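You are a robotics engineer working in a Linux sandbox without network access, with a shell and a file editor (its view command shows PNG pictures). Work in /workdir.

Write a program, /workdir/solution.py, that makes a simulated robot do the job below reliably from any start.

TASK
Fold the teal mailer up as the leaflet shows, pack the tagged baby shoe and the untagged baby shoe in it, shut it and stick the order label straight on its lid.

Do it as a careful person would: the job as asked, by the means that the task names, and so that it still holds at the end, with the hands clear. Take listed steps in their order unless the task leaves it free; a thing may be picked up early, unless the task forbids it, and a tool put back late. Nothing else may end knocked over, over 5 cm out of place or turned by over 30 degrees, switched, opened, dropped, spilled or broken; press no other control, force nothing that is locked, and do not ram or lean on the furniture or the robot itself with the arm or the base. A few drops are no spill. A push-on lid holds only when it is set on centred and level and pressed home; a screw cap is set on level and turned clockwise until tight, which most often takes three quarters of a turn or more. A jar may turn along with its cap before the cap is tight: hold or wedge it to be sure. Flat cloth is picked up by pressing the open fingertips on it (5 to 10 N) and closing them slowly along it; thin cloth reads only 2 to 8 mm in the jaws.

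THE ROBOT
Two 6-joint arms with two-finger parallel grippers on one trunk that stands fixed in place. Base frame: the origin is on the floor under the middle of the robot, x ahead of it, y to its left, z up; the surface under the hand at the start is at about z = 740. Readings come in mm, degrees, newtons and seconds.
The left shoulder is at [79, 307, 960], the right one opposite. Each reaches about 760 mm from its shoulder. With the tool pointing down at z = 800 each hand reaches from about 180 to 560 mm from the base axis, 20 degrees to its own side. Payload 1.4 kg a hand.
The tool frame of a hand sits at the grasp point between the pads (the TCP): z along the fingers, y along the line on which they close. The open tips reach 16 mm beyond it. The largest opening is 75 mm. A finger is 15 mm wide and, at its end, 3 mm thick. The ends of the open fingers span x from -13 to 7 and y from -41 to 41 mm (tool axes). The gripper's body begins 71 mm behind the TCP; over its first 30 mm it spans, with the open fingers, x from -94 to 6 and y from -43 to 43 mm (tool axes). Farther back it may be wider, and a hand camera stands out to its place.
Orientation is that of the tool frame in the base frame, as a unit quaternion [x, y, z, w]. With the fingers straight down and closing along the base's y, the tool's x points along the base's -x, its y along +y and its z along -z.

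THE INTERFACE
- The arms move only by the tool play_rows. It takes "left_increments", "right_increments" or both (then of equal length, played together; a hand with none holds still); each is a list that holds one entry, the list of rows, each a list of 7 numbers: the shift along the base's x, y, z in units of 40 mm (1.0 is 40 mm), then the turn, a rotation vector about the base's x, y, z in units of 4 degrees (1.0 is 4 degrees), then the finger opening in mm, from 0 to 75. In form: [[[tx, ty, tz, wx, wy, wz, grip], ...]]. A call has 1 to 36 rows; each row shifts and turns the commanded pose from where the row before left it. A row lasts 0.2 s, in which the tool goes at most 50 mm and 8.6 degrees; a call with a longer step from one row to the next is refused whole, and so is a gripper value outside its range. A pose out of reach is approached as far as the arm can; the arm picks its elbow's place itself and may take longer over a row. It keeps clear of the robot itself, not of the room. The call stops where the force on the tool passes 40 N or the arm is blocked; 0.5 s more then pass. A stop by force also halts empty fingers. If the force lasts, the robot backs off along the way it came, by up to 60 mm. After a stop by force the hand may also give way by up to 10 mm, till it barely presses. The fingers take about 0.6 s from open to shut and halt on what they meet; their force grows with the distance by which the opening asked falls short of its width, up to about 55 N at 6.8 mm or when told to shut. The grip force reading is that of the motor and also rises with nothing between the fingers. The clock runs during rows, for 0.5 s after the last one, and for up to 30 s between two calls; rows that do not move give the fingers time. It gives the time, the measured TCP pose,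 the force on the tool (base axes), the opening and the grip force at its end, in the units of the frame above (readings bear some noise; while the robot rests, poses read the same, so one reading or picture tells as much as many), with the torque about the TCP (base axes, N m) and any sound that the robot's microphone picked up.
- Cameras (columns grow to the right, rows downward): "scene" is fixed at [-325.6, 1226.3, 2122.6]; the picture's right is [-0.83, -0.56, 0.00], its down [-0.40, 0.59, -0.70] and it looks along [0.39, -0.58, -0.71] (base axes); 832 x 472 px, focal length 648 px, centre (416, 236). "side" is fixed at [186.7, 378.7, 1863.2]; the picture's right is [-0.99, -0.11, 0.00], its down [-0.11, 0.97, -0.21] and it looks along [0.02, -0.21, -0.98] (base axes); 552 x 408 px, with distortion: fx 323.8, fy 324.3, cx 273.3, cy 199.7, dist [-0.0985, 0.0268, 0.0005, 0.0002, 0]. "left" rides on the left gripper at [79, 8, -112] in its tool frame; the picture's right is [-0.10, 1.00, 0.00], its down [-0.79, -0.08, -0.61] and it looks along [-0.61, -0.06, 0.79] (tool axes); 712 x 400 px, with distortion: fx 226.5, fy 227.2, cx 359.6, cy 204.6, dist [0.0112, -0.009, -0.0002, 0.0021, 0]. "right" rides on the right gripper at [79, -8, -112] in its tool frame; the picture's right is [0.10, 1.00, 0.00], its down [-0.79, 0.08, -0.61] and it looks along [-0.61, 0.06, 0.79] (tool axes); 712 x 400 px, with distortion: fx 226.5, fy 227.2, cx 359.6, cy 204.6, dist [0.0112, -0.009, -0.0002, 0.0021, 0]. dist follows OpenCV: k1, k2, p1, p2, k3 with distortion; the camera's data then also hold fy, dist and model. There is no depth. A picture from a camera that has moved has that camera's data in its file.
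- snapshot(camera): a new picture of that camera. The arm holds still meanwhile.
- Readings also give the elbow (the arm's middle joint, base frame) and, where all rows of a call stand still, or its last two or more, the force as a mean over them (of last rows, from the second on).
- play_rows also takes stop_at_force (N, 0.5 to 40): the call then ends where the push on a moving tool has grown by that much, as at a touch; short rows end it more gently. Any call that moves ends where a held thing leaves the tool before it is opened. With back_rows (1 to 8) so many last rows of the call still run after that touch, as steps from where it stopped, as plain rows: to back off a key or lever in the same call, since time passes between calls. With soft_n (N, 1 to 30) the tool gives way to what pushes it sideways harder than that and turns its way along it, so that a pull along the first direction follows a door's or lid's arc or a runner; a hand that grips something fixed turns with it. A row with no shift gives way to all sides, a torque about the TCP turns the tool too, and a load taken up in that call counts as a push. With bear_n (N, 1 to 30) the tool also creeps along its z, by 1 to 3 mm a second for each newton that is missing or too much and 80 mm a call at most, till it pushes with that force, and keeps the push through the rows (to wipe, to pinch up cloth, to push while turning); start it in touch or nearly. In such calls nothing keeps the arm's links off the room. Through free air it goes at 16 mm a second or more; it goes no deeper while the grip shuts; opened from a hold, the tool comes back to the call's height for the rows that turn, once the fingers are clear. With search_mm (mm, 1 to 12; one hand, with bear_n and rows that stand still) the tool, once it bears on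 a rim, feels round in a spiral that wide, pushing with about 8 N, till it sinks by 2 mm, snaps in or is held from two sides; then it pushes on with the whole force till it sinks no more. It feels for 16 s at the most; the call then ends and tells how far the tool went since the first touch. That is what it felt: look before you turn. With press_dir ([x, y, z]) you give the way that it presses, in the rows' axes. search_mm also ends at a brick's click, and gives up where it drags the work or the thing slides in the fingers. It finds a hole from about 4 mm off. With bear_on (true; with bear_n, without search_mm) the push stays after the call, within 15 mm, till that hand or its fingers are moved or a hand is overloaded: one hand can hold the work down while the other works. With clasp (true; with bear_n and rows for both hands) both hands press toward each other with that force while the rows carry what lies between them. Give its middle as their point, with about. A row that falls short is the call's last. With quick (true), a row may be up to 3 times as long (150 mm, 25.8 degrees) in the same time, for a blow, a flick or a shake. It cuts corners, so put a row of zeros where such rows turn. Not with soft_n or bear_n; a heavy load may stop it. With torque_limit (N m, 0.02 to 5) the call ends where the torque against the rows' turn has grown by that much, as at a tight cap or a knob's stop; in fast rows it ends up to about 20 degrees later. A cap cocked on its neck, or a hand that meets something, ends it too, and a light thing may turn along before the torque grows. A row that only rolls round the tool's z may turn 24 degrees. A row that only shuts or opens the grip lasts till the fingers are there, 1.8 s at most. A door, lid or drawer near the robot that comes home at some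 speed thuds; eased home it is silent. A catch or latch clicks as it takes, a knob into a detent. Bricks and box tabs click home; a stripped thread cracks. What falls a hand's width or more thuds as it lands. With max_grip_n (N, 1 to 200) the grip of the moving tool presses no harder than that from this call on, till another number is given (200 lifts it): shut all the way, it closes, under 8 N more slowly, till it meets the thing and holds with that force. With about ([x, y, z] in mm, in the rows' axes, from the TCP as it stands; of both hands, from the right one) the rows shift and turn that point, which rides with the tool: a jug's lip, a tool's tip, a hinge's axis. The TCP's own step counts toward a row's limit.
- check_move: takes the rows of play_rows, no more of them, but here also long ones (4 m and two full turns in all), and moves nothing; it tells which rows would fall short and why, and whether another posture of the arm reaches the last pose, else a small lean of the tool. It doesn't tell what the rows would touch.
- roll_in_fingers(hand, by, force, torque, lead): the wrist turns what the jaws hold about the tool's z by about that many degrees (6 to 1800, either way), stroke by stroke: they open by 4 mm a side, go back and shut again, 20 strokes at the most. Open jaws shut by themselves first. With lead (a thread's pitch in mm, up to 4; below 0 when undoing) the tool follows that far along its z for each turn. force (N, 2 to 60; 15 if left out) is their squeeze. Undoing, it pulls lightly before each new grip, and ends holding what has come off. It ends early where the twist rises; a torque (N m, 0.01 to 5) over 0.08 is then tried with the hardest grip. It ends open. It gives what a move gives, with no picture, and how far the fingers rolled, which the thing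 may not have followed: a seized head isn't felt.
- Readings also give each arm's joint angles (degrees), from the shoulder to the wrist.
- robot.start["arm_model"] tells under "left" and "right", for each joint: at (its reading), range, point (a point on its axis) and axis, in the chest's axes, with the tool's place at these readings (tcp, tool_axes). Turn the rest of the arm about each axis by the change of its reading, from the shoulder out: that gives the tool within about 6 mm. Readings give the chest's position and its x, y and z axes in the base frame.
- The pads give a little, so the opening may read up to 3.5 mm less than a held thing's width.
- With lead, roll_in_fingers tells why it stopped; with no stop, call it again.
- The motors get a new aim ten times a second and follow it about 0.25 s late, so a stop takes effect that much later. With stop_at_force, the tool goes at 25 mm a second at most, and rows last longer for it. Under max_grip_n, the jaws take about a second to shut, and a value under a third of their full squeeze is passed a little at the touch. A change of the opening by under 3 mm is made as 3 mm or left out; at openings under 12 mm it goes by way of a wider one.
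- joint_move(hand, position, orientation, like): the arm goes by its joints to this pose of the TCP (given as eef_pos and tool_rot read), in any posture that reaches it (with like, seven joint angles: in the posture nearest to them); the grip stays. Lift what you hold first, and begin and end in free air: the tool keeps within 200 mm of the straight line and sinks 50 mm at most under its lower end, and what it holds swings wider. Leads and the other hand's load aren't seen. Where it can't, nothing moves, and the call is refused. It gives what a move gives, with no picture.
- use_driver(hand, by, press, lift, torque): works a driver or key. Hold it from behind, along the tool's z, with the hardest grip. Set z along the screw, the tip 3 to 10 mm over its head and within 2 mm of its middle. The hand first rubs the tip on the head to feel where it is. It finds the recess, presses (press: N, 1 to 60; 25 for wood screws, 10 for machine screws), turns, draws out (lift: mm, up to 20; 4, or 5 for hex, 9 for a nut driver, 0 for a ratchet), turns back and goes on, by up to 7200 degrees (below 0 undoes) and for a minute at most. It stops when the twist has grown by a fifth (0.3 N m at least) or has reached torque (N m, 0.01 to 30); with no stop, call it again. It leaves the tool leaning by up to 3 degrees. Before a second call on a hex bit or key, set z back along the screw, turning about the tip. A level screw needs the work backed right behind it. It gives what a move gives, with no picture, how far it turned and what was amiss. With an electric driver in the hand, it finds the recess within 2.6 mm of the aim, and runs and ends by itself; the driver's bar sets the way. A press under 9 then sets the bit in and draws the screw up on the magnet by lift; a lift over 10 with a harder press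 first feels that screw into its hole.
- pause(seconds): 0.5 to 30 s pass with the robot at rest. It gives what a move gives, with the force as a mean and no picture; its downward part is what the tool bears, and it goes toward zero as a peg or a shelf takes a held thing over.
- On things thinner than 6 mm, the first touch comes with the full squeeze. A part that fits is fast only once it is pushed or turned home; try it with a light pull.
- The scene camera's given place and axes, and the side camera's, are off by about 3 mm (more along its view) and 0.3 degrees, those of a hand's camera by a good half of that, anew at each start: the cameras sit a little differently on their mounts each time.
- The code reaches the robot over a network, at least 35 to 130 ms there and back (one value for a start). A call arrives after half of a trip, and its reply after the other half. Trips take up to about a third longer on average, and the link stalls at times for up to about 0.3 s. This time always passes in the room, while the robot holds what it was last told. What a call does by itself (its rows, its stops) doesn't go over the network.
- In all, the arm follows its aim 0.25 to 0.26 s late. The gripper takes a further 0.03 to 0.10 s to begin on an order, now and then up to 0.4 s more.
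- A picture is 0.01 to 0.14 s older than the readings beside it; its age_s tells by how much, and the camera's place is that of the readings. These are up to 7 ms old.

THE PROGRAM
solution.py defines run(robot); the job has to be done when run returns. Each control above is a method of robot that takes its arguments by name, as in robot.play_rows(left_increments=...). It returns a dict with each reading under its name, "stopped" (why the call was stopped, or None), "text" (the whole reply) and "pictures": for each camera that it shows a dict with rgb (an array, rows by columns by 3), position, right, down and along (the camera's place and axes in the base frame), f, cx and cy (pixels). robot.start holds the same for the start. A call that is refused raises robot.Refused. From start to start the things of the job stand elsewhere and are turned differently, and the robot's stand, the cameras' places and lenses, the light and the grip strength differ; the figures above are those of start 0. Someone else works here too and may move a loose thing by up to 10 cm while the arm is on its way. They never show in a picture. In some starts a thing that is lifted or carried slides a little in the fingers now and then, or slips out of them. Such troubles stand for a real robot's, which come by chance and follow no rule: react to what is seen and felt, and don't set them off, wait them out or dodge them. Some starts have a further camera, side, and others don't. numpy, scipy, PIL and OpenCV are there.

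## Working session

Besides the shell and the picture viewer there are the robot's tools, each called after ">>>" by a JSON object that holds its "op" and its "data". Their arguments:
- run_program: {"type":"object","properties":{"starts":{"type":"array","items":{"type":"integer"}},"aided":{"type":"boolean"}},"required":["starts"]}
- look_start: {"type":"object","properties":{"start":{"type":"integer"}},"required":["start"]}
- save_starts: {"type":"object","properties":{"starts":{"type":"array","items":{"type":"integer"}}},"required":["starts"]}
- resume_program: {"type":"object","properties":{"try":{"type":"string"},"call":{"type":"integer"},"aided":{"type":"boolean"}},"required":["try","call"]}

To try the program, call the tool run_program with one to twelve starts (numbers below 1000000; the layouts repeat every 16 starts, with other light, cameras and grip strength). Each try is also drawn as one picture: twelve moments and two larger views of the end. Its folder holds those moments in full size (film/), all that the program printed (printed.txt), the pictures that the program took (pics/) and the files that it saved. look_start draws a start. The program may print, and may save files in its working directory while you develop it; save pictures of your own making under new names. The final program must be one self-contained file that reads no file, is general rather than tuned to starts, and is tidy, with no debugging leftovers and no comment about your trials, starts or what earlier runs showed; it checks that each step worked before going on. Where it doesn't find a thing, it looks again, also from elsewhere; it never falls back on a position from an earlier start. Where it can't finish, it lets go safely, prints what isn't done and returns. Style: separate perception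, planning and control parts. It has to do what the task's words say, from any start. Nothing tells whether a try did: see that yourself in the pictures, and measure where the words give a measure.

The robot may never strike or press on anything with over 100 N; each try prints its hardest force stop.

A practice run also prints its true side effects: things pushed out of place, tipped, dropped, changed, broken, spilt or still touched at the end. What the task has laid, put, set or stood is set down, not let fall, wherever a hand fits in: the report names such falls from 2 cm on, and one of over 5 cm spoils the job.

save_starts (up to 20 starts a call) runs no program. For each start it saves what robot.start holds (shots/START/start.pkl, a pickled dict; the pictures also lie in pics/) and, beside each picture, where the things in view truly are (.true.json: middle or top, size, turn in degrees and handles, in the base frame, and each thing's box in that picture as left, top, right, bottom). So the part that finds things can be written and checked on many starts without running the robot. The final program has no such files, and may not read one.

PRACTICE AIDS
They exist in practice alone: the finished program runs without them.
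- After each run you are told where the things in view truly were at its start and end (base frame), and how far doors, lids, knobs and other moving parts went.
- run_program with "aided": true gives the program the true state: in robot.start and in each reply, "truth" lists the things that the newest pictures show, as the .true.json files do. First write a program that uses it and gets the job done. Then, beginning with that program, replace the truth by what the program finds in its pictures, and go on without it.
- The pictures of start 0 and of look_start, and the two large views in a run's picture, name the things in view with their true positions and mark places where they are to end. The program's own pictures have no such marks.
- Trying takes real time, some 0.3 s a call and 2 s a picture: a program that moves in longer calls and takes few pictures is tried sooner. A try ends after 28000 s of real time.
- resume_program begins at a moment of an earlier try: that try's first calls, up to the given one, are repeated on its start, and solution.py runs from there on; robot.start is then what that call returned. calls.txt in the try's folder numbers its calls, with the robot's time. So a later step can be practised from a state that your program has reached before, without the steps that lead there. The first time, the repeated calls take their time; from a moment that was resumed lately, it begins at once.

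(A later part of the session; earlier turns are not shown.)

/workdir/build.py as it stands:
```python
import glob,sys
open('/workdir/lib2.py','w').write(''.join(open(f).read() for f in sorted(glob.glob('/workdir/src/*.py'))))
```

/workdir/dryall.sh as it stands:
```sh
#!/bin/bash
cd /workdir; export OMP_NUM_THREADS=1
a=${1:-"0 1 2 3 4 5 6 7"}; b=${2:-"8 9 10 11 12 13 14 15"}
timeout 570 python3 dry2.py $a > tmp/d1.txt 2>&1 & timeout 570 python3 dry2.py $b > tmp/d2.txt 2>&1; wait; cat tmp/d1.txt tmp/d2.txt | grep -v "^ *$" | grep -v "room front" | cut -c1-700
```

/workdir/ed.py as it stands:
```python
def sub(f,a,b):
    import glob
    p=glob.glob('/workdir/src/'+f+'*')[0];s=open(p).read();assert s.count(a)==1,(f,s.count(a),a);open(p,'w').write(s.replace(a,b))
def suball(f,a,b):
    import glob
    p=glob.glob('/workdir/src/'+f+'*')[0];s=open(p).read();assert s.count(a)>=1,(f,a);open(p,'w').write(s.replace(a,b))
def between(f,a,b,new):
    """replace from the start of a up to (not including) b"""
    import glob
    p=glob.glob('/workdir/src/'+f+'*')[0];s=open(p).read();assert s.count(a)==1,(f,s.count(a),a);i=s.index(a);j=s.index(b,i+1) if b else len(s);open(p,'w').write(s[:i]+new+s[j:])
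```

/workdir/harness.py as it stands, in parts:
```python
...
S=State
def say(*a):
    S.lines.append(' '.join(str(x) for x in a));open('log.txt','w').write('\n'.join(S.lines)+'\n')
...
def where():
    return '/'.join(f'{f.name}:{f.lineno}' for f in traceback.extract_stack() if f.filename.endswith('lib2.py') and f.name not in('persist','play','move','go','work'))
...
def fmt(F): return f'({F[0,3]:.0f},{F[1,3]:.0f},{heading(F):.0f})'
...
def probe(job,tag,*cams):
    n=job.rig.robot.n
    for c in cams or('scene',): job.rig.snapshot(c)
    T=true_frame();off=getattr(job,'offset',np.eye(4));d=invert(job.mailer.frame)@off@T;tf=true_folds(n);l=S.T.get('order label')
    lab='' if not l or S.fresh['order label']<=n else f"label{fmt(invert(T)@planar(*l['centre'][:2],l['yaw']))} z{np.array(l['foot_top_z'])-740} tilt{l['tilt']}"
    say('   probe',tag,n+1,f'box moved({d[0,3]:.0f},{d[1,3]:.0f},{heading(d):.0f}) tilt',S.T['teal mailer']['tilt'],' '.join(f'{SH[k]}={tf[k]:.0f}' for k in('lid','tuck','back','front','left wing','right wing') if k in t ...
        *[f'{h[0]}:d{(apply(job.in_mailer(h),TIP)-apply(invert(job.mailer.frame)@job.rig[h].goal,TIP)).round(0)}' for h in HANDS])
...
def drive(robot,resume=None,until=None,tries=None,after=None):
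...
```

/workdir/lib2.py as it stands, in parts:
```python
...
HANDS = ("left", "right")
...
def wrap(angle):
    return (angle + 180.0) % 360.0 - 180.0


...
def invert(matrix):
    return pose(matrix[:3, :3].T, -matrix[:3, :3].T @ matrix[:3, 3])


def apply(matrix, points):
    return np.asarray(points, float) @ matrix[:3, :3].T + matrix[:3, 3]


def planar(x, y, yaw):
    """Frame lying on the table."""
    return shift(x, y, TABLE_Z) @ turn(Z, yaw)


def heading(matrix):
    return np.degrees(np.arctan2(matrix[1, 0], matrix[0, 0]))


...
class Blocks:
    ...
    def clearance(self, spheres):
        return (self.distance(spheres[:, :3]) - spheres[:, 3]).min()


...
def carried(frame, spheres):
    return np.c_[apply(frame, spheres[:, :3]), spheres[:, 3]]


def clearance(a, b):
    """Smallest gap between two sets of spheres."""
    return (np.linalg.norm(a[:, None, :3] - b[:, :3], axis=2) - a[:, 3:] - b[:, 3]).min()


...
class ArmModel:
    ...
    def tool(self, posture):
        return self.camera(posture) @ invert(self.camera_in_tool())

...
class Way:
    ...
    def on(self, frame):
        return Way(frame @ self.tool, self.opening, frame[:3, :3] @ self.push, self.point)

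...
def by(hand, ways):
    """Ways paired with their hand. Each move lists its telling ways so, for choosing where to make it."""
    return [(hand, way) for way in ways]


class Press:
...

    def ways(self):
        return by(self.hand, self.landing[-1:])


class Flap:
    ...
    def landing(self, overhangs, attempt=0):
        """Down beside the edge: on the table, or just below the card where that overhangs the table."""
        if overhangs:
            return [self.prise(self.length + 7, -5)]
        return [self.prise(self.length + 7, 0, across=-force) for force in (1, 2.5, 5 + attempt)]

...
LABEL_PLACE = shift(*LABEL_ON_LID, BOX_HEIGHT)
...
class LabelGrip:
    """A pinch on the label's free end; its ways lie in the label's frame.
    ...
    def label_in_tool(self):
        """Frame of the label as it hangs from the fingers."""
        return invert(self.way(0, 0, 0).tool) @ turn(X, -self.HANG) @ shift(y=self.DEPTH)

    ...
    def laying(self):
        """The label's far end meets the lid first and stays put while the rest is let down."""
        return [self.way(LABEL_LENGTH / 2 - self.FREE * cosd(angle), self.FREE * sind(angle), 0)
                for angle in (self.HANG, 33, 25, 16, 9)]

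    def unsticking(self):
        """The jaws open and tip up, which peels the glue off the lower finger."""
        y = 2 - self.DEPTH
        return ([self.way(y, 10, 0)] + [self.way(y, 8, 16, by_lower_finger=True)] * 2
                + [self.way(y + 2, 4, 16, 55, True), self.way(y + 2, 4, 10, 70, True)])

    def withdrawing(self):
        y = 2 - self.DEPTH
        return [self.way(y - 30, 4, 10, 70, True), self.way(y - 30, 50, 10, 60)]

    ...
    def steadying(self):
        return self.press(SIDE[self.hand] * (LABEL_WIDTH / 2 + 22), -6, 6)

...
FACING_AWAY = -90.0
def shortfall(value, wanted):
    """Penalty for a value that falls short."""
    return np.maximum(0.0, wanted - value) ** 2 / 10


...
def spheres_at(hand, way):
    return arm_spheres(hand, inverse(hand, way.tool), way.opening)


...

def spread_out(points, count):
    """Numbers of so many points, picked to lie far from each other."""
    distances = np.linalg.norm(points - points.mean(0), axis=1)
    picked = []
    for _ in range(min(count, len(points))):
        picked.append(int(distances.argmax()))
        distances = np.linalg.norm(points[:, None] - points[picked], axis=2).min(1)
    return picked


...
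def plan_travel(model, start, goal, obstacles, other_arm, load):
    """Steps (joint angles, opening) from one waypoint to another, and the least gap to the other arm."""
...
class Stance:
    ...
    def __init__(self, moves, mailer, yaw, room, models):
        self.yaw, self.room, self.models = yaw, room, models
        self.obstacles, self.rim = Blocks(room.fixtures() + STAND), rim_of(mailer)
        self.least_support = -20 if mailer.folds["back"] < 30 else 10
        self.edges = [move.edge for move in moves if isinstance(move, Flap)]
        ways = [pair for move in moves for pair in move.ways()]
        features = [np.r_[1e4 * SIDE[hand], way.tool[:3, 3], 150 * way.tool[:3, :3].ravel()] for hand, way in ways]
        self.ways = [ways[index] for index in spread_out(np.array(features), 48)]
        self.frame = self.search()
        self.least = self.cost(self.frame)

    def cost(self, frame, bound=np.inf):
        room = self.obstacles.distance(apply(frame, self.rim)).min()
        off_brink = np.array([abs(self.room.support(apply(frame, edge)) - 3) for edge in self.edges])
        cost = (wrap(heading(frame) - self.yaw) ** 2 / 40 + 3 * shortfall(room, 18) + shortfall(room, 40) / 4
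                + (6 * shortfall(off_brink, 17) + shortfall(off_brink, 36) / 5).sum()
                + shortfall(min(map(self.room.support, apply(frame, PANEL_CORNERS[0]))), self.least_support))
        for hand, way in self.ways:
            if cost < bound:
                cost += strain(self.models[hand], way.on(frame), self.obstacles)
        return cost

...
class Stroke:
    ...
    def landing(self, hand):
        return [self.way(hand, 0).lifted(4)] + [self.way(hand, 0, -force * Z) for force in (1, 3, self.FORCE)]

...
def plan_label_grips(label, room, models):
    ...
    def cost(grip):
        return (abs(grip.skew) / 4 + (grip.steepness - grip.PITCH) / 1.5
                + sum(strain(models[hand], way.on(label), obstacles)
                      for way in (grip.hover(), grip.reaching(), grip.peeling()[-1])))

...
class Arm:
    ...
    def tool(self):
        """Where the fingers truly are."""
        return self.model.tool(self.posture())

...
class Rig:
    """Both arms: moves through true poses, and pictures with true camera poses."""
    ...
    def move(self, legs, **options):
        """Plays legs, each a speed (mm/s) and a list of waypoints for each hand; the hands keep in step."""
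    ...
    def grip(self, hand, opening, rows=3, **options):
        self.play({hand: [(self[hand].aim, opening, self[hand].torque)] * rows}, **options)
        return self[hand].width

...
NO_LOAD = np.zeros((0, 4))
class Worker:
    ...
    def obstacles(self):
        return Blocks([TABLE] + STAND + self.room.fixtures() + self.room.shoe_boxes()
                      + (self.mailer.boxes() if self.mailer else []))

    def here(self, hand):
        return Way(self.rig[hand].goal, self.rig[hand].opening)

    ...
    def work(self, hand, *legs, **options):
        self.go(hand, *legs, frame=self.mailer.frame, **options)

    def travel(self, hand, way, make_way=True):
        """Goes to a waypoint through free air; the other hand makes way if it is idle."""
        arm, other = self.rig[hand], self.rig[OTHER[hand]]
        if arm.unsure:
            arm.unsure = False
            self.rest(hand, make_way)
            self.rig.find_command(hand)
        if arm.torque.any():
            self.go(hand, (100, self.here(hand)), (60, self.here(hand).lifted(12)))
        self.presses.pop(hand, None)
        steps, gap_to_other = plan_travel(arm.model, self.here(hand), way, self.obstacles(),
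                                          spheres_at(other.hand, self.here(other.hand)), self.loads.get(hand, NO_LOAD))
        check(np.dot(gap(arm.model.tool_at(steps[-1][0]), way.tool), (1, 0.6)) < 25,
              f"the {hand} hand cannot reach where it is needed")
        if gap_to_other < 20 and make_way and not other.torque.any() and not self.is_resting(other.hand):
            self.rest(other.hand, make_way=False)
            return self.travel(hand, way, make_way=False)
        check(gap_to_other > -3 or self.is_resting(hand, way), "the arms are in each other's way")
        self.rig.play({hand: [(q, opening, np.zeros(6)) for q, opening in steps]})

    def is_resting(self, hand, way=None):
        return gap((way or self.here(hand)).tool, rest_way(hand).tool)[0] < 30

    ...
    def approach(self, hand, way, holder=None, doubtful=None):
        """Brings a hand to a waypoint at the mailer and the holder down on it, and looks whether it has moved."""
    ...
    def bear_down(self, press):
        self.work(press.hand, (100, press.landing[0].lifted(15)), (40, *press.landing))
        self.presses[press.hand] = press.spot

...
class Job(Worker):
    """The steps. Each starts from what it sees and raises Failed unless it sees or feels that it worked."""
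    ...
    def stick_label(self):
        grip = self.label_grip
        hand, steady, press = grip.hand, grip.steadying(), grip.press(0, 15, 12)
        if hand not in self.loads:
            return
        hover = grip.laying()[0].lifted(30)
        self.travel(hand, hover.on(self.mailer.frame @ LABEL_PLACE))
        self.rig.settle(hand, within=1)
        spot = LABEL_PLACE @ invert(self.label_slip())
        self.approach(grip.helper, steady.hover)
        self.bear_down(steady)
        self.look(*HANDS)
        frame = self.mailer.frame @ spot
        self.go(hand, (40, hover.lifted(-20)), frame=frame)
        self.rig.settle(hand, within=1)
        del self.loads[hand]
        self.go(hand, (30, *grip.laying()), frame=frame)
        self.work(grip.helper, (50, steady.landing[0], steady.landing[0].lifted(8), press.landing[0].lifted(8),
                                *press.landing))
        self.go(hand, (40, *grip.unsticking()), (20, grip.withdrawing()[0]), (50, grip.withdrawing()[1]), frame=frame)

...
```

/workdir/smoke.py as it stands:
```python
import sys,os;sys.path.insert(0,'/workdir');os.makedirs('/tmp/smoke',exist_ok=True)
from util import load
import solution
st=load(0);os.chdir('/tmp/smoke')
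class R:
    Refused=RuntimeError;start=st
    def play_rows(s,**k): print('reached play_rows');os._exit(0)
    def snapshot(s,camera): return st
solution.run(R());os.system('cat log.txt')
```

```bash
cd /workdir && python3 - <<'E'
from ed import *
sub('e_',"""        steps, gap_to_other = plan_travel(arm.model, self.here(hand), way, self.obstacles(),
                                          spheres_at(other.hand, self.here(other.hand)), self.loads.get(hand, NO_LOAD))
""","""        other_arm = np.vstack([spheres_at(other.hand, self.here(other.hand)),
                               carried(other.goal, self.loads.get(other.hand, NO_LOAD))])
        steps, gap_to_other = plan_travel(arm.model, self.here(hand), way, self.obstacles(), other_arm,
                                          self.loads.get(hand, NO_LOAD))
""")
sub('e_',"""        if gap_to_other < 20 and make_way and not other.torque.any() and not self.is_resting(other.hand):
""","""        busy = other.torque.any() or other.hand in self.loads
        if gap_to_other < 20 and make_way and not busy and not self.is_resting(other.hand):
""")
sub('f_',"""        self.approach(grip.helper, steady.hover)
        self.bear_down(steady)
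""","""        self.work(grip.helper, (100, steady.hover))
        self.bear_down(steady)
""")
sub('d_rec',"""    def ways(self):
        return (by(self.hand, [way.on(LABEL_PLACE) for way in self.laying()[::4] + self.withdrawing()])""","""    def meetings(self):
        \"\"\"Ways, in the mailer's frame, at which both hands are at the same time.\"\"\"
        return [{self.hand: way.on(LABEL_PLACE), self.helper: press.landing[0]}
                for way, press in ((self.laying()[-1], self.steadying()), (self.withdrawing()[0], self.press(0, 15, 0)))]

    def ways(self):
        return (by(self.hand, [way.on(LABEL_PLACE) for way in self.laying()[::4] + self.withdrawing()])""")
sub('d_rou',"""def spread_out(points, count):""","""def crowding(meetings, frame):
    \"\"\"Penalty for arms that come close to each other.\"\"\"
    return sum(shortfall(clearance(*[spheres_at(hand, way.on(frame)) for hand, way in meeting.items()]), 22)
               for meeting in meetings)


def spread_out(points, count):""")
sub('d_rou',"""        ways = [pair for move in moves for pair in move.ways()]
""","""        self.meetings = [meeting for move in moves if isinstance(move, LabelGrip) for meeting in move.meetings()]
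        ways = [pair for move in moves for pair in move.ways()]
""")
sub('d_rou',"""                + (6 * shortfall(off_brink, 17) + shortfall(off_brink, 36) / 5).sum()
""","""                + (6 * shortfall(off_brink, 17) + shortfall(off_brink, 36) / 5).sum() + crowding(self.meetings, frame)
""")
sub('d_rou',"""        return (abs(grip.skew) / 4 + (grip.steepness - grip.PITCH) / 1.5
""","""        return (abs(grip.skew) / 4 + (grip.steepness - grip.PITCH) / 1.5
                + crowding(grip.meetings(), planar(400, 0, FACING_AWAY))
""")
E
python3 build.py && ./dryall.sh | grep -v "^   sim" | sed -e 's/lock the [a-z]* side:lock_side[0-9]* wing[lr]=-\?[0-9]*; //g' | cut -c1-600
```

```text
LAYOUT 0
   STANCE(370,25,-2)=2 shoe-l5(260,500,60) slide(370,25,-2)[(50,268),(115,0)] STANCE(425,80,-87)=0 STANCE(460,-105,-90)=24 STANCE(425,80,-90)=0 STANCE(410,80,-87)=1 carry(425,80,-87) carry(460,-105,-90) carry(425,80,-90) shoe-l6(448,80,-90) shoe-l0(400,80,-90) STANCE(420,15,-73)=7 carry(420,15,-73) left ('left', -24, 1)
   turn the mailer:carry2449 wingl=4; pack the first shoe:pick_shoe2591 wingr=-9; pack the first shoe:pick_shoe2591 cardr=-9
LAYOUT 1
   STANCE(410,-15,0)=1 slide(399,131,139)[(112,-90),(-102,195)] slide(403,83,93)[(112,-90),(-177,0)] slide(406,34,46)[(177,0),(-112,-90)] slide(410,-15,0)[(102,195),(115,0)] STANCE(370,0,-90)=5 carry(370,0,-90) shoe-l2(393,-0,-90) shoe-l2(345,0,-90) STANCE(390,0,-90)=0 carry(390,0,-90) left ('left', -8, 1)
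   pack the first shoe:pick_shoe2591 wingr=-10; pack the first shoe:pick_shoe2591 cardr=-10
LAYOUT 2
   STANCE(380,0,0)=0 shoe-l0(460,420,0) shoe-l0(300,500,60) slide(347,3,-44)[(-50,268),(177,0)] slide(380,0,-0)[(50,268),(112,-90)] STANCE(360,10,-90)=8 carry(360,10,-90) shoe-l2(383,10,-90) shoe-l0(335,10,-90) STANCE(395,0,-90)=0 carry(395,0,-90) left ('left', 0, 1)
   pack the first shoe:pick_shoe2591 wingr=-10; pack the first shoe:pick_shoe2591 cardr=-10
LAYOUT 3
   STANCE(410,-20,0)=0 shoe-l0(500,380,0) shoe-l8(540,460,0) slide(420,-31,-44)[(-102,195),(177,0)] slide(410,-20,0)[(50,268),(112,-90)] STANCE(410,-50,-90)=0 STANCE(420,60,-90)=0 STANCE(415,0,-90)=0 carry(410,-50,-90) carry(420,60,-90) shoe-l10(443,60,-90) shoe-l2(395,60,-90) STANCE(455,-30,-75)=6 carry(455,-30,-75) left ('left', 0, -1)
   turn the mailer:carry2449 wingl=-22; pack the first shoe:pick_shoe2591 wingr=-9; pack the first shoe:pick_shoe2591 cardr=-9
LAYOUT 4
   STANCE(375,0,0)=0 slide(375,0,-0)[(50,268),(112,-90)] STANCE(370,0,-90)=5 carry(370,0,-90) shoe-l2(393,0,-90) shoe-l0(345,-0,-90) STANCE(385,0,-76)=6 carry(385,0,-76) left ('left', 24, -1)
   pack the first shoe:pick_shoe2591 wingr=-10; pack the first shoe:pick_shoe2591 cardr=-10
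LAYOUT 5
   STANCE(360,155,-180)=0 slide(409,156,-158)[(-115,0),(102,195)] slide(360,155,-180)[(-112,-90),(-102,195)] STANCE(370,0,-90)=5 carry(368,26,-105) carry(370,0,-90) shoe-l2(393,0,-90) shoe-l2(345,-0,-90) STANCE(395,0,-90)=0 carry(395,0,-90) right ('left', 0, 1)
   pack the first shoe:pick_shoe2591 wingr=-10; pack the first shoe:pick_shoe2591 cardr=-10
LAYOUT 6
   STANCE(380,35,-180)=0 shoe-l0(420,300,0) slide(380,35,-180)[(-112,-90),(-102,195)] STANCE(370,0,-90)=5 carry(370,0,-90) shoe-l2(393,-0,-90) shoe-l3(345,0,-90) STANCE(395,0,-90)=0 carry(395,0,-90) right ('left', 0, 1)
   turn the mailer:carry2449 wingr=-12; pack the first shoe:pick_shoe2591 wingr=-10; pack the first shoe:pick_shoe2591 cardr=-10
LAYOUT 7
   STANCE(380,65,-180)=0 shoe-l0(420,380,0) slide(374,119,-170)[(-115,0),(50,268)] slide(380,65,-180)[(-115,0),(50,268)] STANCE(370,0,-90)=5 carry(370,0,-90) shoe-l2(393,-0,-90) shoe-l0(345,0,-90) STANCE(395,0,-90)=0 carry(395,0,-90) right ('left', 0, 1)
   turn the mailer:carry2449 wingr=-10; pack the first shoe:pick_shoe2591 wingr=-10; pack the first shoe:pick_shoe2591 cardr=-10
LAYOUT 8
   STANCE(420,-20,3)=0 shoe-l16(500,460,0) shoe-l0(540,380,0) slide(451,6,-28)[(-102,195),(112,-90)] slide(420,-20,3)[(50,268),(112,-90)] STANCE(420,-30,-90)=23 STANCE(425,75,-90)=0 STANCE(425,20,-90)=0 carry(420,-30,-90) carry(425,75,-90) shoe-l10(448,75,-90) shoe-l0(400,75,-90) STANCE(420,25,-88)=5 carry(420,25,-88) left ('left', 0, 1)
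   turn the mailer:carry2449 wingl=-19; pack the first shoe:pick_shoe2591 wingr=-9; pack the first shoe:pick_shoe2591 cardr=-9
LAYOUT 9
   STANCE(385,0,0)=0 slide(301,100,-74)[(-112,90),(102,195)] slide(343,50,-37)[(-102,195),(115,0)] slide(385,0,0)[(50,268),(115,0)] STANCE(420,20,-90)=8 STANCE(340,50,-90)=42 STANCE(380,90,-90)=0 STANCE(380,80,-90)=0 carry(420,20,-90) carry(340,50,-90) shoe-l0(260,460,60) carry(380,90,-90) shoe-l6(403,90,-90) shoe-l0(355,90,-90) STANCE(410,30,-68)=12 carry(410,30,-68) left ('left', 32, -1)
   turn the mailer:carry2449 wingl=-12; fold the right front ear:fold_ear2518 fixr=4; pack the first shoe:pick_shoe2591 wingr=-10; pack the first shoe:pick_shoe2591 cardr=-10
LAYOUT 10
   STANCE(370,50,3)=8 shoe-l0(380,500,0) shoe-l0(260,580,0) slide(317,116,-42)[(-50,268),(112,90)] slide(370,50,3)[(50,268),(115,0)] STANCE(335,50,-83)=27 STANCE(380,175,-90)=0 STANCE(340,150,-88)=4 carry(318,92,-49) carry(335,50,-83) carry(380,175,-90) carry(340,150,-88) shoe-l2(363,151,-88) shoe-l0(315,149,-88) STANCE(395,45,-88)=0 carry(395,45,-88) left ('left', 0, 1)
   pack the first shoe:pick_shoe2591 wingr=-10; pack the first shoe:pick_shoe2591 cardr=-10
LAYOUT 11
   STANCE(430,-20,5)=1 shoe-l2(540,420,0) shoe-l0(380,420,0) slide(426,-12,-26)[(-50,268),(112,-90)] slide(430,-20,5)[(50,268),(112,-90)] STANCE(370,0,-90)=5 carry(370,0,-90) shoe-l2(393,0,-90) shoe-l0(345,-0,-90) STANCE(430,15,-70)=11 carry(430,15,-70) left ('left', 0, -1)
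   pack the first shoe:pick_shoe2591 wingr=-10; pack the first shoe:pick_shoe2591 cardr=-10
LAYOUT 12
   STANCE(370,10,0)=0 shoe-l16(380,580,60) slide(425,223,-80)[(-112,90),(177,0)] slide(398,116,-40)[(-102,195),(112,-90)] slide(370,10,-0)[(50,268),(177,0)] STANCE(360,15,-90)=15 carry(360,15,-90) shoe-l2(383,15,-90) shoe-l3(335,15,-90) STANCE(395,0,-90)=0 carry(395,0,-90) left ('left', 0, 1)
   turn the mailer:carry2449 wingl=-15; fold the right back ear:fold_ear2518 fixr=4; pack the first shoe:pick_shoe2591 wingr=-10; pack the first shoe:pick_shoe2591 cardr=-10
LAYOUT 13
   STANCE(340,55,-5)=13 shoe-l2(540,460,0) slide(297,269,-177)[(-112,-90),(-112,90)] shoe-l0(420,540,0) slide(303,224,-134)[(-177,0),(-50,268)] slide(309,173,-91)[(-112,90),(102,195)] slide(317,143,-48)[(-50,268),(112,90)] slide(340,55,-5)[(50,268),(115,0)] STANCE(380,145,-80)=3 STANCE(315,50,-88)=81 STANCE(380,190,-90)=0 STANCE(340,160,-90)=7 carry(380,145,-80) carry(312,113,-85) carry(278,98,-87) carry(315,50,-88) carry(380,190,-90) carry(340,160,-90) shoe-l2(363,160,-90) shoe-l0(315,160,-90) STANCE(395,45,-92)=0 carry(395,45,-92) left ('left', 0, 1)
   fold the right back ear:carry2449 trunkl=-8; fold the right back ear:carry2452 trunkl=-8; fold the right back ear:carry2453 trunkl=-8; fold the right back ear:carry2446 trunkl=-3; fold the right back ear:carry2447 trunkl=-8; fold the right back ear:carry2448 trunkl=-8; fold the right back ear:fold_ear2518 fixr=-3; fold the left front ear:carry2449 trunkl=-11; lock the left side:lock_side2
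LAYOUT 14
   STANCE(400,15,-180)=0 shoe-l5(580,300,60) slide(334,32,-106)[(-112,90),(50,268)] slide(351,28,-143)[(-115,0),(102,195)] slide(400,15,-180)[(-115,0),(50,268)] STANCE(380,-5,-93)=15 carry(380,-5,-93) shoe-l2(403,-6,-93) shoe-l2(355,-4,-93) STANCE(380,0,-90)=0 right ('left', -24, 1)
   pack the first shoe:pick_shoe2591 wingr=-10; pack the first shoe:pick_shoe2591 cardr=-10; stick the label on:stick_label2748 hh=0; press the label and the lid down:smooth_label2753 hh=0
LAYOUT 15
   STANCE(405,45,-180)=0 slide(392,-0,-140)[(-115,0),(102,195)] slide(405,45,-180)[(-177,0),(-50,268)] STANCE(370,0,-90)=5 shoe-l0(500,340,60) carry(370,0,-90) shoe-l2(393,-0,-90) shoe-l0(345,0,-90) STANCE(430,15,-70)=11 carry(430,15,-70) right ('left', 0, -1)
   turn the mailer:carry2449 wingr=-3; pack the first shoe:pick_shoe2591 wingr=-10; pack the first shoe:pick_shoe2591 cardr=-10
```

```bash
cd /workdir && cat > tmp/hh3.py <<'E'
import sys;sys.path.insert(0,'/workdir')
from lib2 import *
for F in planar(400,0,-90),planar(380,0,-90),planar(420,15,-73):
  for skew in (-32,-24,-16,-8,0):
    g=LabelGrip('right',skew,1)
    c=lambda w,p:round(clearance(spheres_at(g.hand,w.on(F@LABEL_PLACE)),spheres_at(g.helper,p.on(F))))
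    st,pr=g.steadying().landing[0],g.press(0,15,12).landing[0]
    print(skew,[c(w,st) for w in g.laying()],[c(w,pr) for w in g.laying()[-1:]+g.unsticking()+g.withdrawing()])
E
python3 tmp/hh3.py
```

```text
-32 [4, 10, 15, 17, 20] [34, 33, 31, 31, 18, 6, 28, -4]
-24 [18, 22, 27, 31, 32] [40, 39, 32, 32, 24, 10, 29, 9]
-16 [33, 36, 39, 42, 39] [41, 39, 33, 33, 25, 21, 44, 35]
-8 [47, 49, 48, 46, 44] [42, 40, 34, 34, 25, 26, 54, 43]
0 [52, 52, 51, 49, 48] [42, 41, 35, 35, 26, 27, 54, 53]
-32 [4, 10, 15, 17, 20] [34, 33, 31, 31, 18, 11, 28, 9]
-24 [18, 22, 27, 31, 32] [40, 39, 32, 32, 24, 15, 37, 18]
-16 [33, 36, 39, 42, 39] [41, 39, 33, 33, 25, 21, 50, 41]
-8 [47, 49, 48, 46, 44] [42, 40, 34, 34, 25, 26, 57, 57]
0 [52, 52, 51, 49, 48] [42, 41, 35, 35, 26, 27, 59, 63]
-32 [4, 10, 15, 17, 20] [34, 33, 31, 31, 18, 11, 28, 56]
-24 [18, 22, 27, 31, 32] [40, 39, 32, 32, 24, 14, 43, 57]
-16 [33, 36, 39, 42, 39] [41, 39, 33, 33, 25, 8, 42, 56]
-8 [47, 49, 48, 46, 44] [42, 40, 34, 34, 25, 14, 46, 65]
0 [52, 52, 51, 49, 48] [42, 41, 35, 35, 26, 27, 57, 73]
```

```bash
cd /workdir && python3 - <<'E'
from ed import *
sub('d_rec',"""        return [{self.hand: way.on(LABEL_PLACE), self.helper: press.landing[0]}
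                for way, press in ((self.laying()[-1], self.steadying()), (self.withdrawing()[0], self.press(0, 15, 0)))]
""","""        pairs = ((self.laying()[0], self.steadying()), (self.unsticking()[-1], self.pinning()),
                 (self.withdrawing()[-1], self.pinning()))
        return [{self.hand: way.on(LABEL_PLACE), self.helper: press.landing[0]} for way, press in pairs]
""")
sub('d_rec',"""    def meetings(self):""","""    def pinning(self):
        return self.press(0, 15, 12)

    def meetings(self):""")
sub('f_',"grip.steadying(), grip.press(0, 15, 12)","grip.steadying(), grip.pinning()")
sub('d_rou',"for hand, way in meeting.items()]), 22)","for hand, way in meeting.items()]), 25)")
E
python3 build.py && ./dryall.sh "0 4 9" "14 13" | grep -v "^   sim" | sed -e 's/lock the [a-z]* side:lock_side[0-9]* wing[lr]=-\?[0-9]*; //g' | cut -c1-1200
```

```text
LAYOUT 0
   STANCE(370,25,-2)=2 shoe-l5(260,500,60) slide(370,25,-2)[(50,268),(115,0)] STANCE(425,80,-87)=0 STANCE(460,-105,-90)=24 STANCE(425,80,-90)=0 STANCE(410,80,-87)=1 carry(425,80,-87) carry(460,-105,-90) carry(425,80,-90) shoe-l6(448,80,-90) shoe-l0(400,80,-90) STANCE(385,0,-90)=1 carry(385,0,-90) left ('right', -16, 1)
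   turn the mailer:carry2453 wingl=4; pack the first shoe:pick_shoe2595 wingr=-9; pack the first shoe:pick_shoe2595 cardr=-9
LAYOUT 4
   STANCE(375,0,0)=0 slide(375,0,-0)[(50,268),(112,-90)] STANCE(370,0,-90)=5 carry(370,0,-90) shoe-l2(393,0,-90) shoe-l0(345,-0,-90) STANCE(385,0,-76)=6 carry(385,0,-76) left ('left', 24, -1)
   pack the first shoe:pick_shoe2595 wingr=-10; pack the first shoe:pick_shoe2595 cardr=-10
LAYOUT 9
   STANCE(385,0,0)=0 slide(301,100,-74)[(-112,90),(102,195)] slide(343,50,-37)[(-102,195),(115,0)] slide(385,0,0)[(50,268),(115,0)] STANCE(420,20,-90)=8 STANCE(340,50,-90)=42 STANCE(380,90,-90)=0 STANCE(380,80,-90)=0 carry(420,20,-90) carry(340,50,-90) shoe-l0(260,460,60) carry(380,90,-90) shoe-l6(403,90,-90) shoe-l0(355,90,-90) STANCE(410,30,-68)=12 carry(410,30,-68) left ('left', 32, -1)
   turn the mailer:carry2453 wingl=-12; fold the right front ear:fold_ear2522 fixr=4; pack the first shoe:pick_shoe2595 wingr=-10; pack the first shoe:pick_shoe2595 cardr=-10
LAYOUT 14
   STANCE(400,15,-180)=0 shoe-l5(580,300,60) slide(334,32,-106)[(-112,90),(50,268)] slide(351,28,-143)[(-115,0),(102,195)] slide(400,15,-180)[(-115,0),(50,268)] STANCE(380,-5,-93)=15 carry(380,-5,-93) shoe-l2(403,-6,-93) shoe-l2(355,-4,-93) STANCE(395,0,-90)=0 right ('left', 0, 1)
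   pack the first shoe:pick_shoe2595 wingr=-10; pack the first shoe:pick_shoe2595 cardr=-10
LAYOUT 13
   STANCE(340,55,-5)=13 shoe-l2(540,460,0) slide(297,269,-177)[(-112,-90),(-112,90)] shoe-l0(420,540,0) slide(303,224,-134)[(-177,0),(-50,268)] slide(309,173,-91)[(-112,90),(102,195)] slide(317,143,-48)[(-50,268),(112,90)] slide(340,55,-5)[(50,268),(115,0)] STANCE(380,145,-80)=3 STANCE(315,50,-88)=81 STANCE(380,190,-90)=0 STANCE(340,160,-90)=7 carry(380,145,-80) carry(312,113,-85) carry(278,98,-87) carry(315,50,-88) carry(380,190,-90) carry(340,160,-90) shoe-l2(363,160,-90) shoe-l0(315,160,-90) STANCE(395,45,-92)=0 carry(395,45,-92) left ('left', 0, 1)
   fold the right back ear:carry2453 trunkl=-8; fold the right back ear:carry2456 trunkl=-8; fold the right back ear:carry2457 trunkl=-8; fold the right back ear:carry2450 trunkl=-3; fold the right back ear:carry2451 trunkl=-8; fold the right back ear:carry2452 trunkl=-8; fold the right back ear:fold_ear2522 fixr=-3; fold the left front ear:carry2453 trunkl=-11; lock the left side:lock_side2
```

```bash
cd /workdir && cat > solution.py <<'E'
import sys;sys.path.insert(0,'/workdir')
import harness
from harness import *
_move=Rig.move
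def move(s,legs,**o):
    if S.step=='shut the lid' and len(legs[0][1])==2:
        sp,ways=legs[0];k=len(ways['left'])-4
        _move(s,[(sp,{h:w[:k] for h,w in ways.items()})],**o);probe(S.job,'midV',*HANDS,'scene')
        return _move(s,[(sp,{h:w[k:] for h,w in ways.items()})],**o)
    r=_move(s,legs,**o)
    if S.step=='stick the label on' and S.job.label_grip.hand not in S.job.loads: probe(S.job,where()[-20:],'scene')
    return r
Rig.move=move
_slip=Job.label_slip
def slip(s):
    r=_slip(s);g=s.label_grip;t=S.T['order label'];e=s.rig[g.hand].tool@g.label_in_tool()
    say('  slip',fmt(r),'true',apply(invert(e)@s.offset,t['centre']),round(wrap(t['yaw']+heading(s.offset)-heading(e)),1),'tilt',t['tilt'],'w',s.rig[g.hand].width);return r
Job.label_slip=slip
_persist=Job.persist
def persist(s,name,*a):
    ok=_persist(s,name,*a)
    if name in('fold the back wall','turn the mailer','fold the left back ear','raise the left outer wall','lock the right side','lock the left side','pack the second shoe','set the box ready','shut the lid','press the label and the lid down'): probe(s,'after')
    return ok
Job.persist=persist
def run(robot): harness.drive(robot,tries=3)
E
python3 -u smoke.py | tail -3
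```

```text
reached play_rows
```

>>> {"op": "run_program", "data": {"starts": [32,33,34,35,36,37,40,41,42,44,45,46], "aided": true}}

```text
start 32: the program ran to its end; ended at 900 s after 450 calls; force stops 0; side effects: none; picture: runs/087_start32/film.png
truly, at the start (base frame, mm): teal mailer middle [402.0, 170.0, 741.0], turned -19.0 degrees; tagged baby shoe middle [294.0, 445.0, 761.0], turned -178.0 degrees; teal mailer inside top [403.0, 174.0, 742.0], turned -19.0 degrees; untagged baby shoe middle [370.0, 556.0, 761.0], turned -126.0 degrees; order label middle [259.0, -203.0, 815.0], turned -98.0 degrees; teal mailer left lid wing middle [367.0, 376.0, 741.0], turned to 0.0 degrees (shut 90.0, open 0.0); teal mailer left back ear middle [326.0, 291.0, 741.0], turned to 0.0 degrees (shut 90.0, open 0.0); teal mailer lid middle [461.0, 341.0, 741.0], turned to 0.0 degrees (shut 90.0, open 0.0); teal mailer left front ear middle [268.0, 121.0, 741.0], turned to -0.0 degrees (shut 90.0, open 0.0); teal mailer tuck flap middle [489.0, 423.0, 741.0], turned to -0.0 degrees (shut 90.0, open 0.0); teal mailer front wall middle [373.0, 84.0, 741.0], turned to 0.0 degrees (shut 90.0, open 0.0); teal mailer back wall middle [432.0, 256.0, 741.0], turned to -0.0 degrees (shut 90.0, open 0.0); teal mailer left wall top middle [264.0, 217.0, 741.0], turned to 0.0 degrees (shut 90.0, open 0.0); teal mailer left outer wall middle [293.0, 207.0, 741.0], turned to 0.0 degrees (shut 90.0, open 0.0); teal mailer left inner wall middle [234.0, 227.0, 741.0], turned to 0.0 degrees (shut 90.0, open 0.0); label feeder middle [299.0, -209.0, 777.0], turned -98.0 degrees
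truly, at the end (base frame, mm): teal mailer middle [391.0, 5.0, 741.0], turned -92.0 degrees; tagged baby shoe middle [361.0, -2.0, 763.0], turned 86.0 degrees; teal mailer inside top [395.0, 4.0, 742.0], turned -92.0 degrees; untagged baby shoe middle [411.0, -7.0, 763.0], turned 89.0 degrees; order label middle [388.0, -14.0, 798.0], turned -91.0 degrees; label feeder middle [299.0, -209.0, 777.0], turned -98.0 degrees; teal mailer left wall top middle [394.0, 88.0, 799.0], turned to 89.9 degrees (shut 90.0, open 0.0); teal mailer left front ear middle [359.0, 89.0, 769.0], turned to 89.6 degrees (shut 90.0, open 0.0); teal mailer right wall top middle [388.0, -79.0, 799.0], turned to 89.0 degrees (shut 90.0, open 0.0); teal mailer left outer wall middle [394.0, 90.0, 770.0], turned to 89.6 degrees (shut 90.0, open 0.0); teal mailer left lid wing middle [392.0, 82.0, 775.0], turned to 89.6 degrees (shut 90.0, open 0.0); teal mailer left inner wall middle [393.0, 85.0, 770.0], turned to 89.6 degrees (shut 90.0, open 0.0); teal mailer right front ear middle [353.0, -78.0, 769.0], turned to 89.5 degrees (shut 90.0, open 0.0); teal mailer right outer wall middle [387.0, -81.0, 770.0], turned to 89.5 degrees (shut 90.0, open 0.0); teal mailer right inner wall middle [388.0, -76.0, 771.0], turned to 90.3 degrees (shut 90.0, open 0.0); teal mailer right lid wing middle [386.0, -72.0, 775.0], turned to 93.2 degrees (shut 90.0, open 0.0)
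truly, parts that move: teal mailer left lid wing turns from 90 (shut) to 0 (open) degrees: 0 at the start, 0 to 146.1 on the way, 89.6 at the end; teal mailer left back ear turns from 90 (shut) to 0 (open) degrees: 0 at the start, -7 to 127.6 on the way, 89.6 at the end; teal mailer lid turns from 90 (shut) to 0 (open) degrees: 0 at the start, -63.8 to 91.4 on the way, 90.8 at the end; teal mailer left front ear turns from 90 (shut) to 0 (open) degrees: -0 at the start, -1.4 to 127.8 on the way, 89.6 at the end; teal mailer tuck flap turns from 90 (shut) to 0 (open) degrees: -0 at the start, -0 to 119.5 on the way, 89.5 at the end; teal mailer front wall turns from 90 (shut) to 0 (open) degrees: 0 at the start, 0 to 90.9 on the way, 89.4 at the end; teal mailer back wall turns from 90 (shut) to 0 (open) degrees: -0 at the start, -0.1 to 91.3 on the way, 91.1 at the end; teal mailer left wall top turns from 90 (shut) to 0 (open) degrees: 0 at the start, -7.9 to 103.1 on the way, 89.9 at the end
Trouble trying to press the label and the lid down: a move was cut short (out of reach).
The right hand could not withdraw: a move was cut short (out of reach).

start 33: the program ran to its end; ended at 954 s after 486 calls; force stops 0; side effects: none; picture: runs/087_start33/film.png
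truly, at the start (base frame, mm): teal mailer middle [389.0, 138.0, 741.0], turned 139.0 degrees; tagged baby shoe middle [480.0, 416.0, 761.0], turned -169.0 degrees; teal mailer inside top [386.0, 135.0, 742.0], turned 139.0 degrees; untagged baby shoe middle [513.0, 502.0, 761.0], turned -10.0 degrees; order label middle [544.0, -260.0, 815.0], turned -63.0 degrees; teal mailer lid middle [270.0, 1.0, 741.0], turned to -0.0 degrees (shut 90.0, open 0.0); teal mailer right front ear middle [363.0, 278.0, 741.0], turned to -0.0 degrees (shut 90.0, open 0.0); teal mailer tuck flap middle [213.0, -65.0, 741.0], turned to -0.0 degrees (shut 90.0, open 0.0); teal mailer left lid wing middle [344.0, -66.0, 741.0], turned to 0.0 degrees (shut 90.0, open 0.0); teal mailer back wall middle [329.0, 69.0, 741.0], turned to -0.0 degrees (shut 90.0, open 0.0); teal mailer right lid wing middle [193.0, 64.0, 741.0], turned to 0.0 degrees (shut 90.0, open 0.0); teal mailer right outer wall middle [302.0, 213.0, 741.0], turned to 0.0 degrees (shut 90.0, open 0.0); teal mailer right wall top middle [278.0, 233.0, 741.0], turned to 0.0 degrees (shut 90.0, open 0.0); teal mailer right inner wall middle [255.0, 254.0, 741.0], turned to 0.0 degrees (shut 90.0, open 0.0); teal mailer front wall middle [448.0, 206.0, 741.0], turned to 0.0 degrees (shut 90.0, open 0.0); teal mailer left back ear middle [414.0, -3.0, 741.0], turned to 0.0 degrees (shut 90.0, open 0.0)
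truly, at the end (base frame, mm): teal mailer middle [435.0, 9.0, 741.0], turned -68.0 degrees; tagged baby shoe middle [452.0, 10.0, 763.0], turned 111.0 degrees; teal mailer inside top [439.0, 11.0, 742.0], turned -68.0 degrees; untagged baby shoe middle [410.0, -4.0, 763.0], turned -67.0 degrees; order label middle [438.0, -8.0, 798.0], turned -68.0 degrees; teal mailer left wall top middle [403.0, 87.0, 799.0], turned to 87.7 degrees (shut 90.0, open 0.0); teal mailer left outer wall middle [402.0, 89.0, 770.0], turned to 89.6 degrees (shut 90.0, open 0.0); teal mailer left back ear middle [435.0, 99.0, 768.0], turned to 89.6 degrees (shut 90.0, open 0.0); teal mailer left inner wall middle [404.0, 84.0, 771.0], turned to 91.8 degrees (shut 90.0, open 0.0); teal mailer left lid wing middle [404.0, 80.0, 775.0], turned to 89.5 degrees (shut 90.0, open 0.0); teal mailer left front ear middle [371.0, 73.0, 769.0], turned to 89.6 degrees (shut 90.0, open 0.0); label feeder middle [580.0, -241.0, 777.0], turned -62.0 degrees; teal mailer right front ear middle [435.0, -81.0, 769.0], turned to 89.5 degrees (shut 90.0, open 0.0); teal mailer right wall top middle [467.0, -68.0, 799.0], turned to 87.7 degrees (shut 90.0, open 0.0); teal mailer right outer wall middle [468.0, -70.0, 770.0], turned to 89.6 degrees (shut 90.0, open 0.0); teal mailer right lid wing middle [462.0, -62.0, 775.0], turned to 93.7 degrees (shut 90.0, open 0.0)
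truly, parts that move: teal mailer lid turns from 90 (shut) to 0 (open) degrees: -0 at the start, -63.2 to 91.1 on the way, 90.8 at the end; teal mailer right front ear turns from 90 (shut) to 0 (open) degrees: -0 at the start, -2.7 to 127.6 on the way, 89.5 at the end; teal mailer tuck flap turns from 90 (shut) to 0 (open) degrees: -0 at the start, -0 to 116.7 on the way, 88.9 at the end; teal mailer left lid wing turns from 90 (shut) to 0 (open) degrees: 0 at the start, 0 to 144.1 on the way, 89.5 at the end; teal mailer back wall turns from 90 (shut) to 0 (open) degrees: -0 at the start, -0.1 to 91.3 on the way, 91.1 at the end; teal mailer right lid wing turns from 90 (shut) to 0 (open) degrees: 0 at the start, -0.1 to 171.3 on the way, 93.7 at the end; teal mailer right outer wall turns from 90 (shut) to 0 (open) degrees: 0 at the start, -6.1 to 90.4 on the way, 89.6 at the end; teal mailer right wall top turns from 90 (shut) to 0 (open) degrees: 0 at the start, -0.5 to 102.1 on the way, 87.7 at the end
Trouble trying to lay the blank ready: a move was cut short (out of reach).

start 34: the program ran to its end; ended at 958 s after 468 calls; force stops 1, the hardest at 40 N; side effects: none; picture: runs/087_start34/film.png
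truly, at the start (base frame, mm): teal mailer middle [313.0, 7.0, 741.0], turned -89.0 degrees; tagged baby shoe middle [459.0, 234.0, 761.0], turned 157.0 degrees; teal mailer inside top [317.0, 7.0, 742.0], turned -89.0 degrees; untagged baby shoe middle [320.0, 363.0, 761.0], turned -68.0 degrees; order label middle [468.0, -314.0, 815.0], turned -97.0 degrees; teal mailer right outer wall middle [316.0, -108.0, 741.0], turned to 0.0 degrees (shut 90.0, open 0.0); teal mailer right wall top middle [316.0, -140.0, 741.0], turned to 0.0 degrees (shut 90.0, open 0.0); teal mailer left inner wall middle [310.0, 184.0, 741.0], turned to 0.0 degrees (shut 90.0, open 0.0); teal mailer right inner wall middle [317.0, -171.0, 741.0], turned to 0.0 degrees (shut 90.0, open 0.0); teal mailer left wall top middle [310.0, 153.0, 741.0], turned to 0.0 degrees (shut 90.0, open 0.0); teal mailer right back ear middle [405.0, -103.0, 741.0], turned to 0.0 degrees (shut 90.0, open 0.0); teal mailer right front ear middle [226.0, -106.0, 741.0], turned to -0.0 degrees (shut 90.0, open 0.0); teal mailer left outer wall middle [311.0, 122.0, 741.0], turned to 0.0 degrees (shut 90.0, open 0.0); teal mailer left back ear middle [401.0, 119.0, 741.0], turned to 0.0 degrees (shut 90.0, open 0.0); teal mailer back wall middle [404.0, 8.0, 741.0], turned to -0.0 degrees (shut 90.0, open 0.0); teal mailer front wall middle [223.0, 5.0, 741.0], turned to 0.0 degrees (shut 90.0, open 0.0)
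truly, at the end (base frame, mm): teal mailer middle [385.0, -3.0, 741.0], turned -86.0 degrees; tagged baby shoe middle [404.0, -6.0, 763.0], turned 88.0 degrees; teal mailer inside top [389.0, -3.0, 742.0], turned -86.0 degrees; untagged baby shoe middle [358.0, -9.0, 763.0], turned 95.0 degrees; order label middle [385.0, -21.0, 798.0], turned -86.0 degrees; label feeder middle [508.0, -319.0, 777.0], turned -97.0 degrees; teal mailer right wall top middle [390.0, -87.0, 799.0], turned to 88.1 degrees (shut 90.0, open 0.0); teal mailer left wall top middle [379.0, 80.0, 799.0], turned to 88.4 degrees (shut 90.0, open 0.0); teal mailer right front ear middle [355.0, -89.0, 769.0], turned to 89.5 degrees (shut 90.0, open 0.0); teal mailer left front ear middle [345.0, 78.0, 769.0], turned to 89.5 degrees (shut 90.0, open 0.0); teal mailer right outer wall middle [390.0, -89.0, 770.0], turned to 89.6 degrees (shut 90.0, open 0.0); teal mailer left outer wall middle [379.0, 83.0, 770.0], turned to 89.6 degrees (shut 90.0, open 0.0); teal mailer right inner wall middle [390.0, -84.0, 771.0], turned to 91.2 degrees (shut 90.0, open 0.0); teal mailer left inner wall middle [380.0, 78.0, 771.0], turned to 90.9 degrees (shut 90.0, open 0.0); teal mailer left lid wing middle [378.0, 74.0, 775.0], turned to 89.8 degrees (shut 90.0, open 0.0); teal mailer right lid wing middle [388.0, -79.0, 775.0], turned to 93.6 degrees (shut 90.0, open 0.0)
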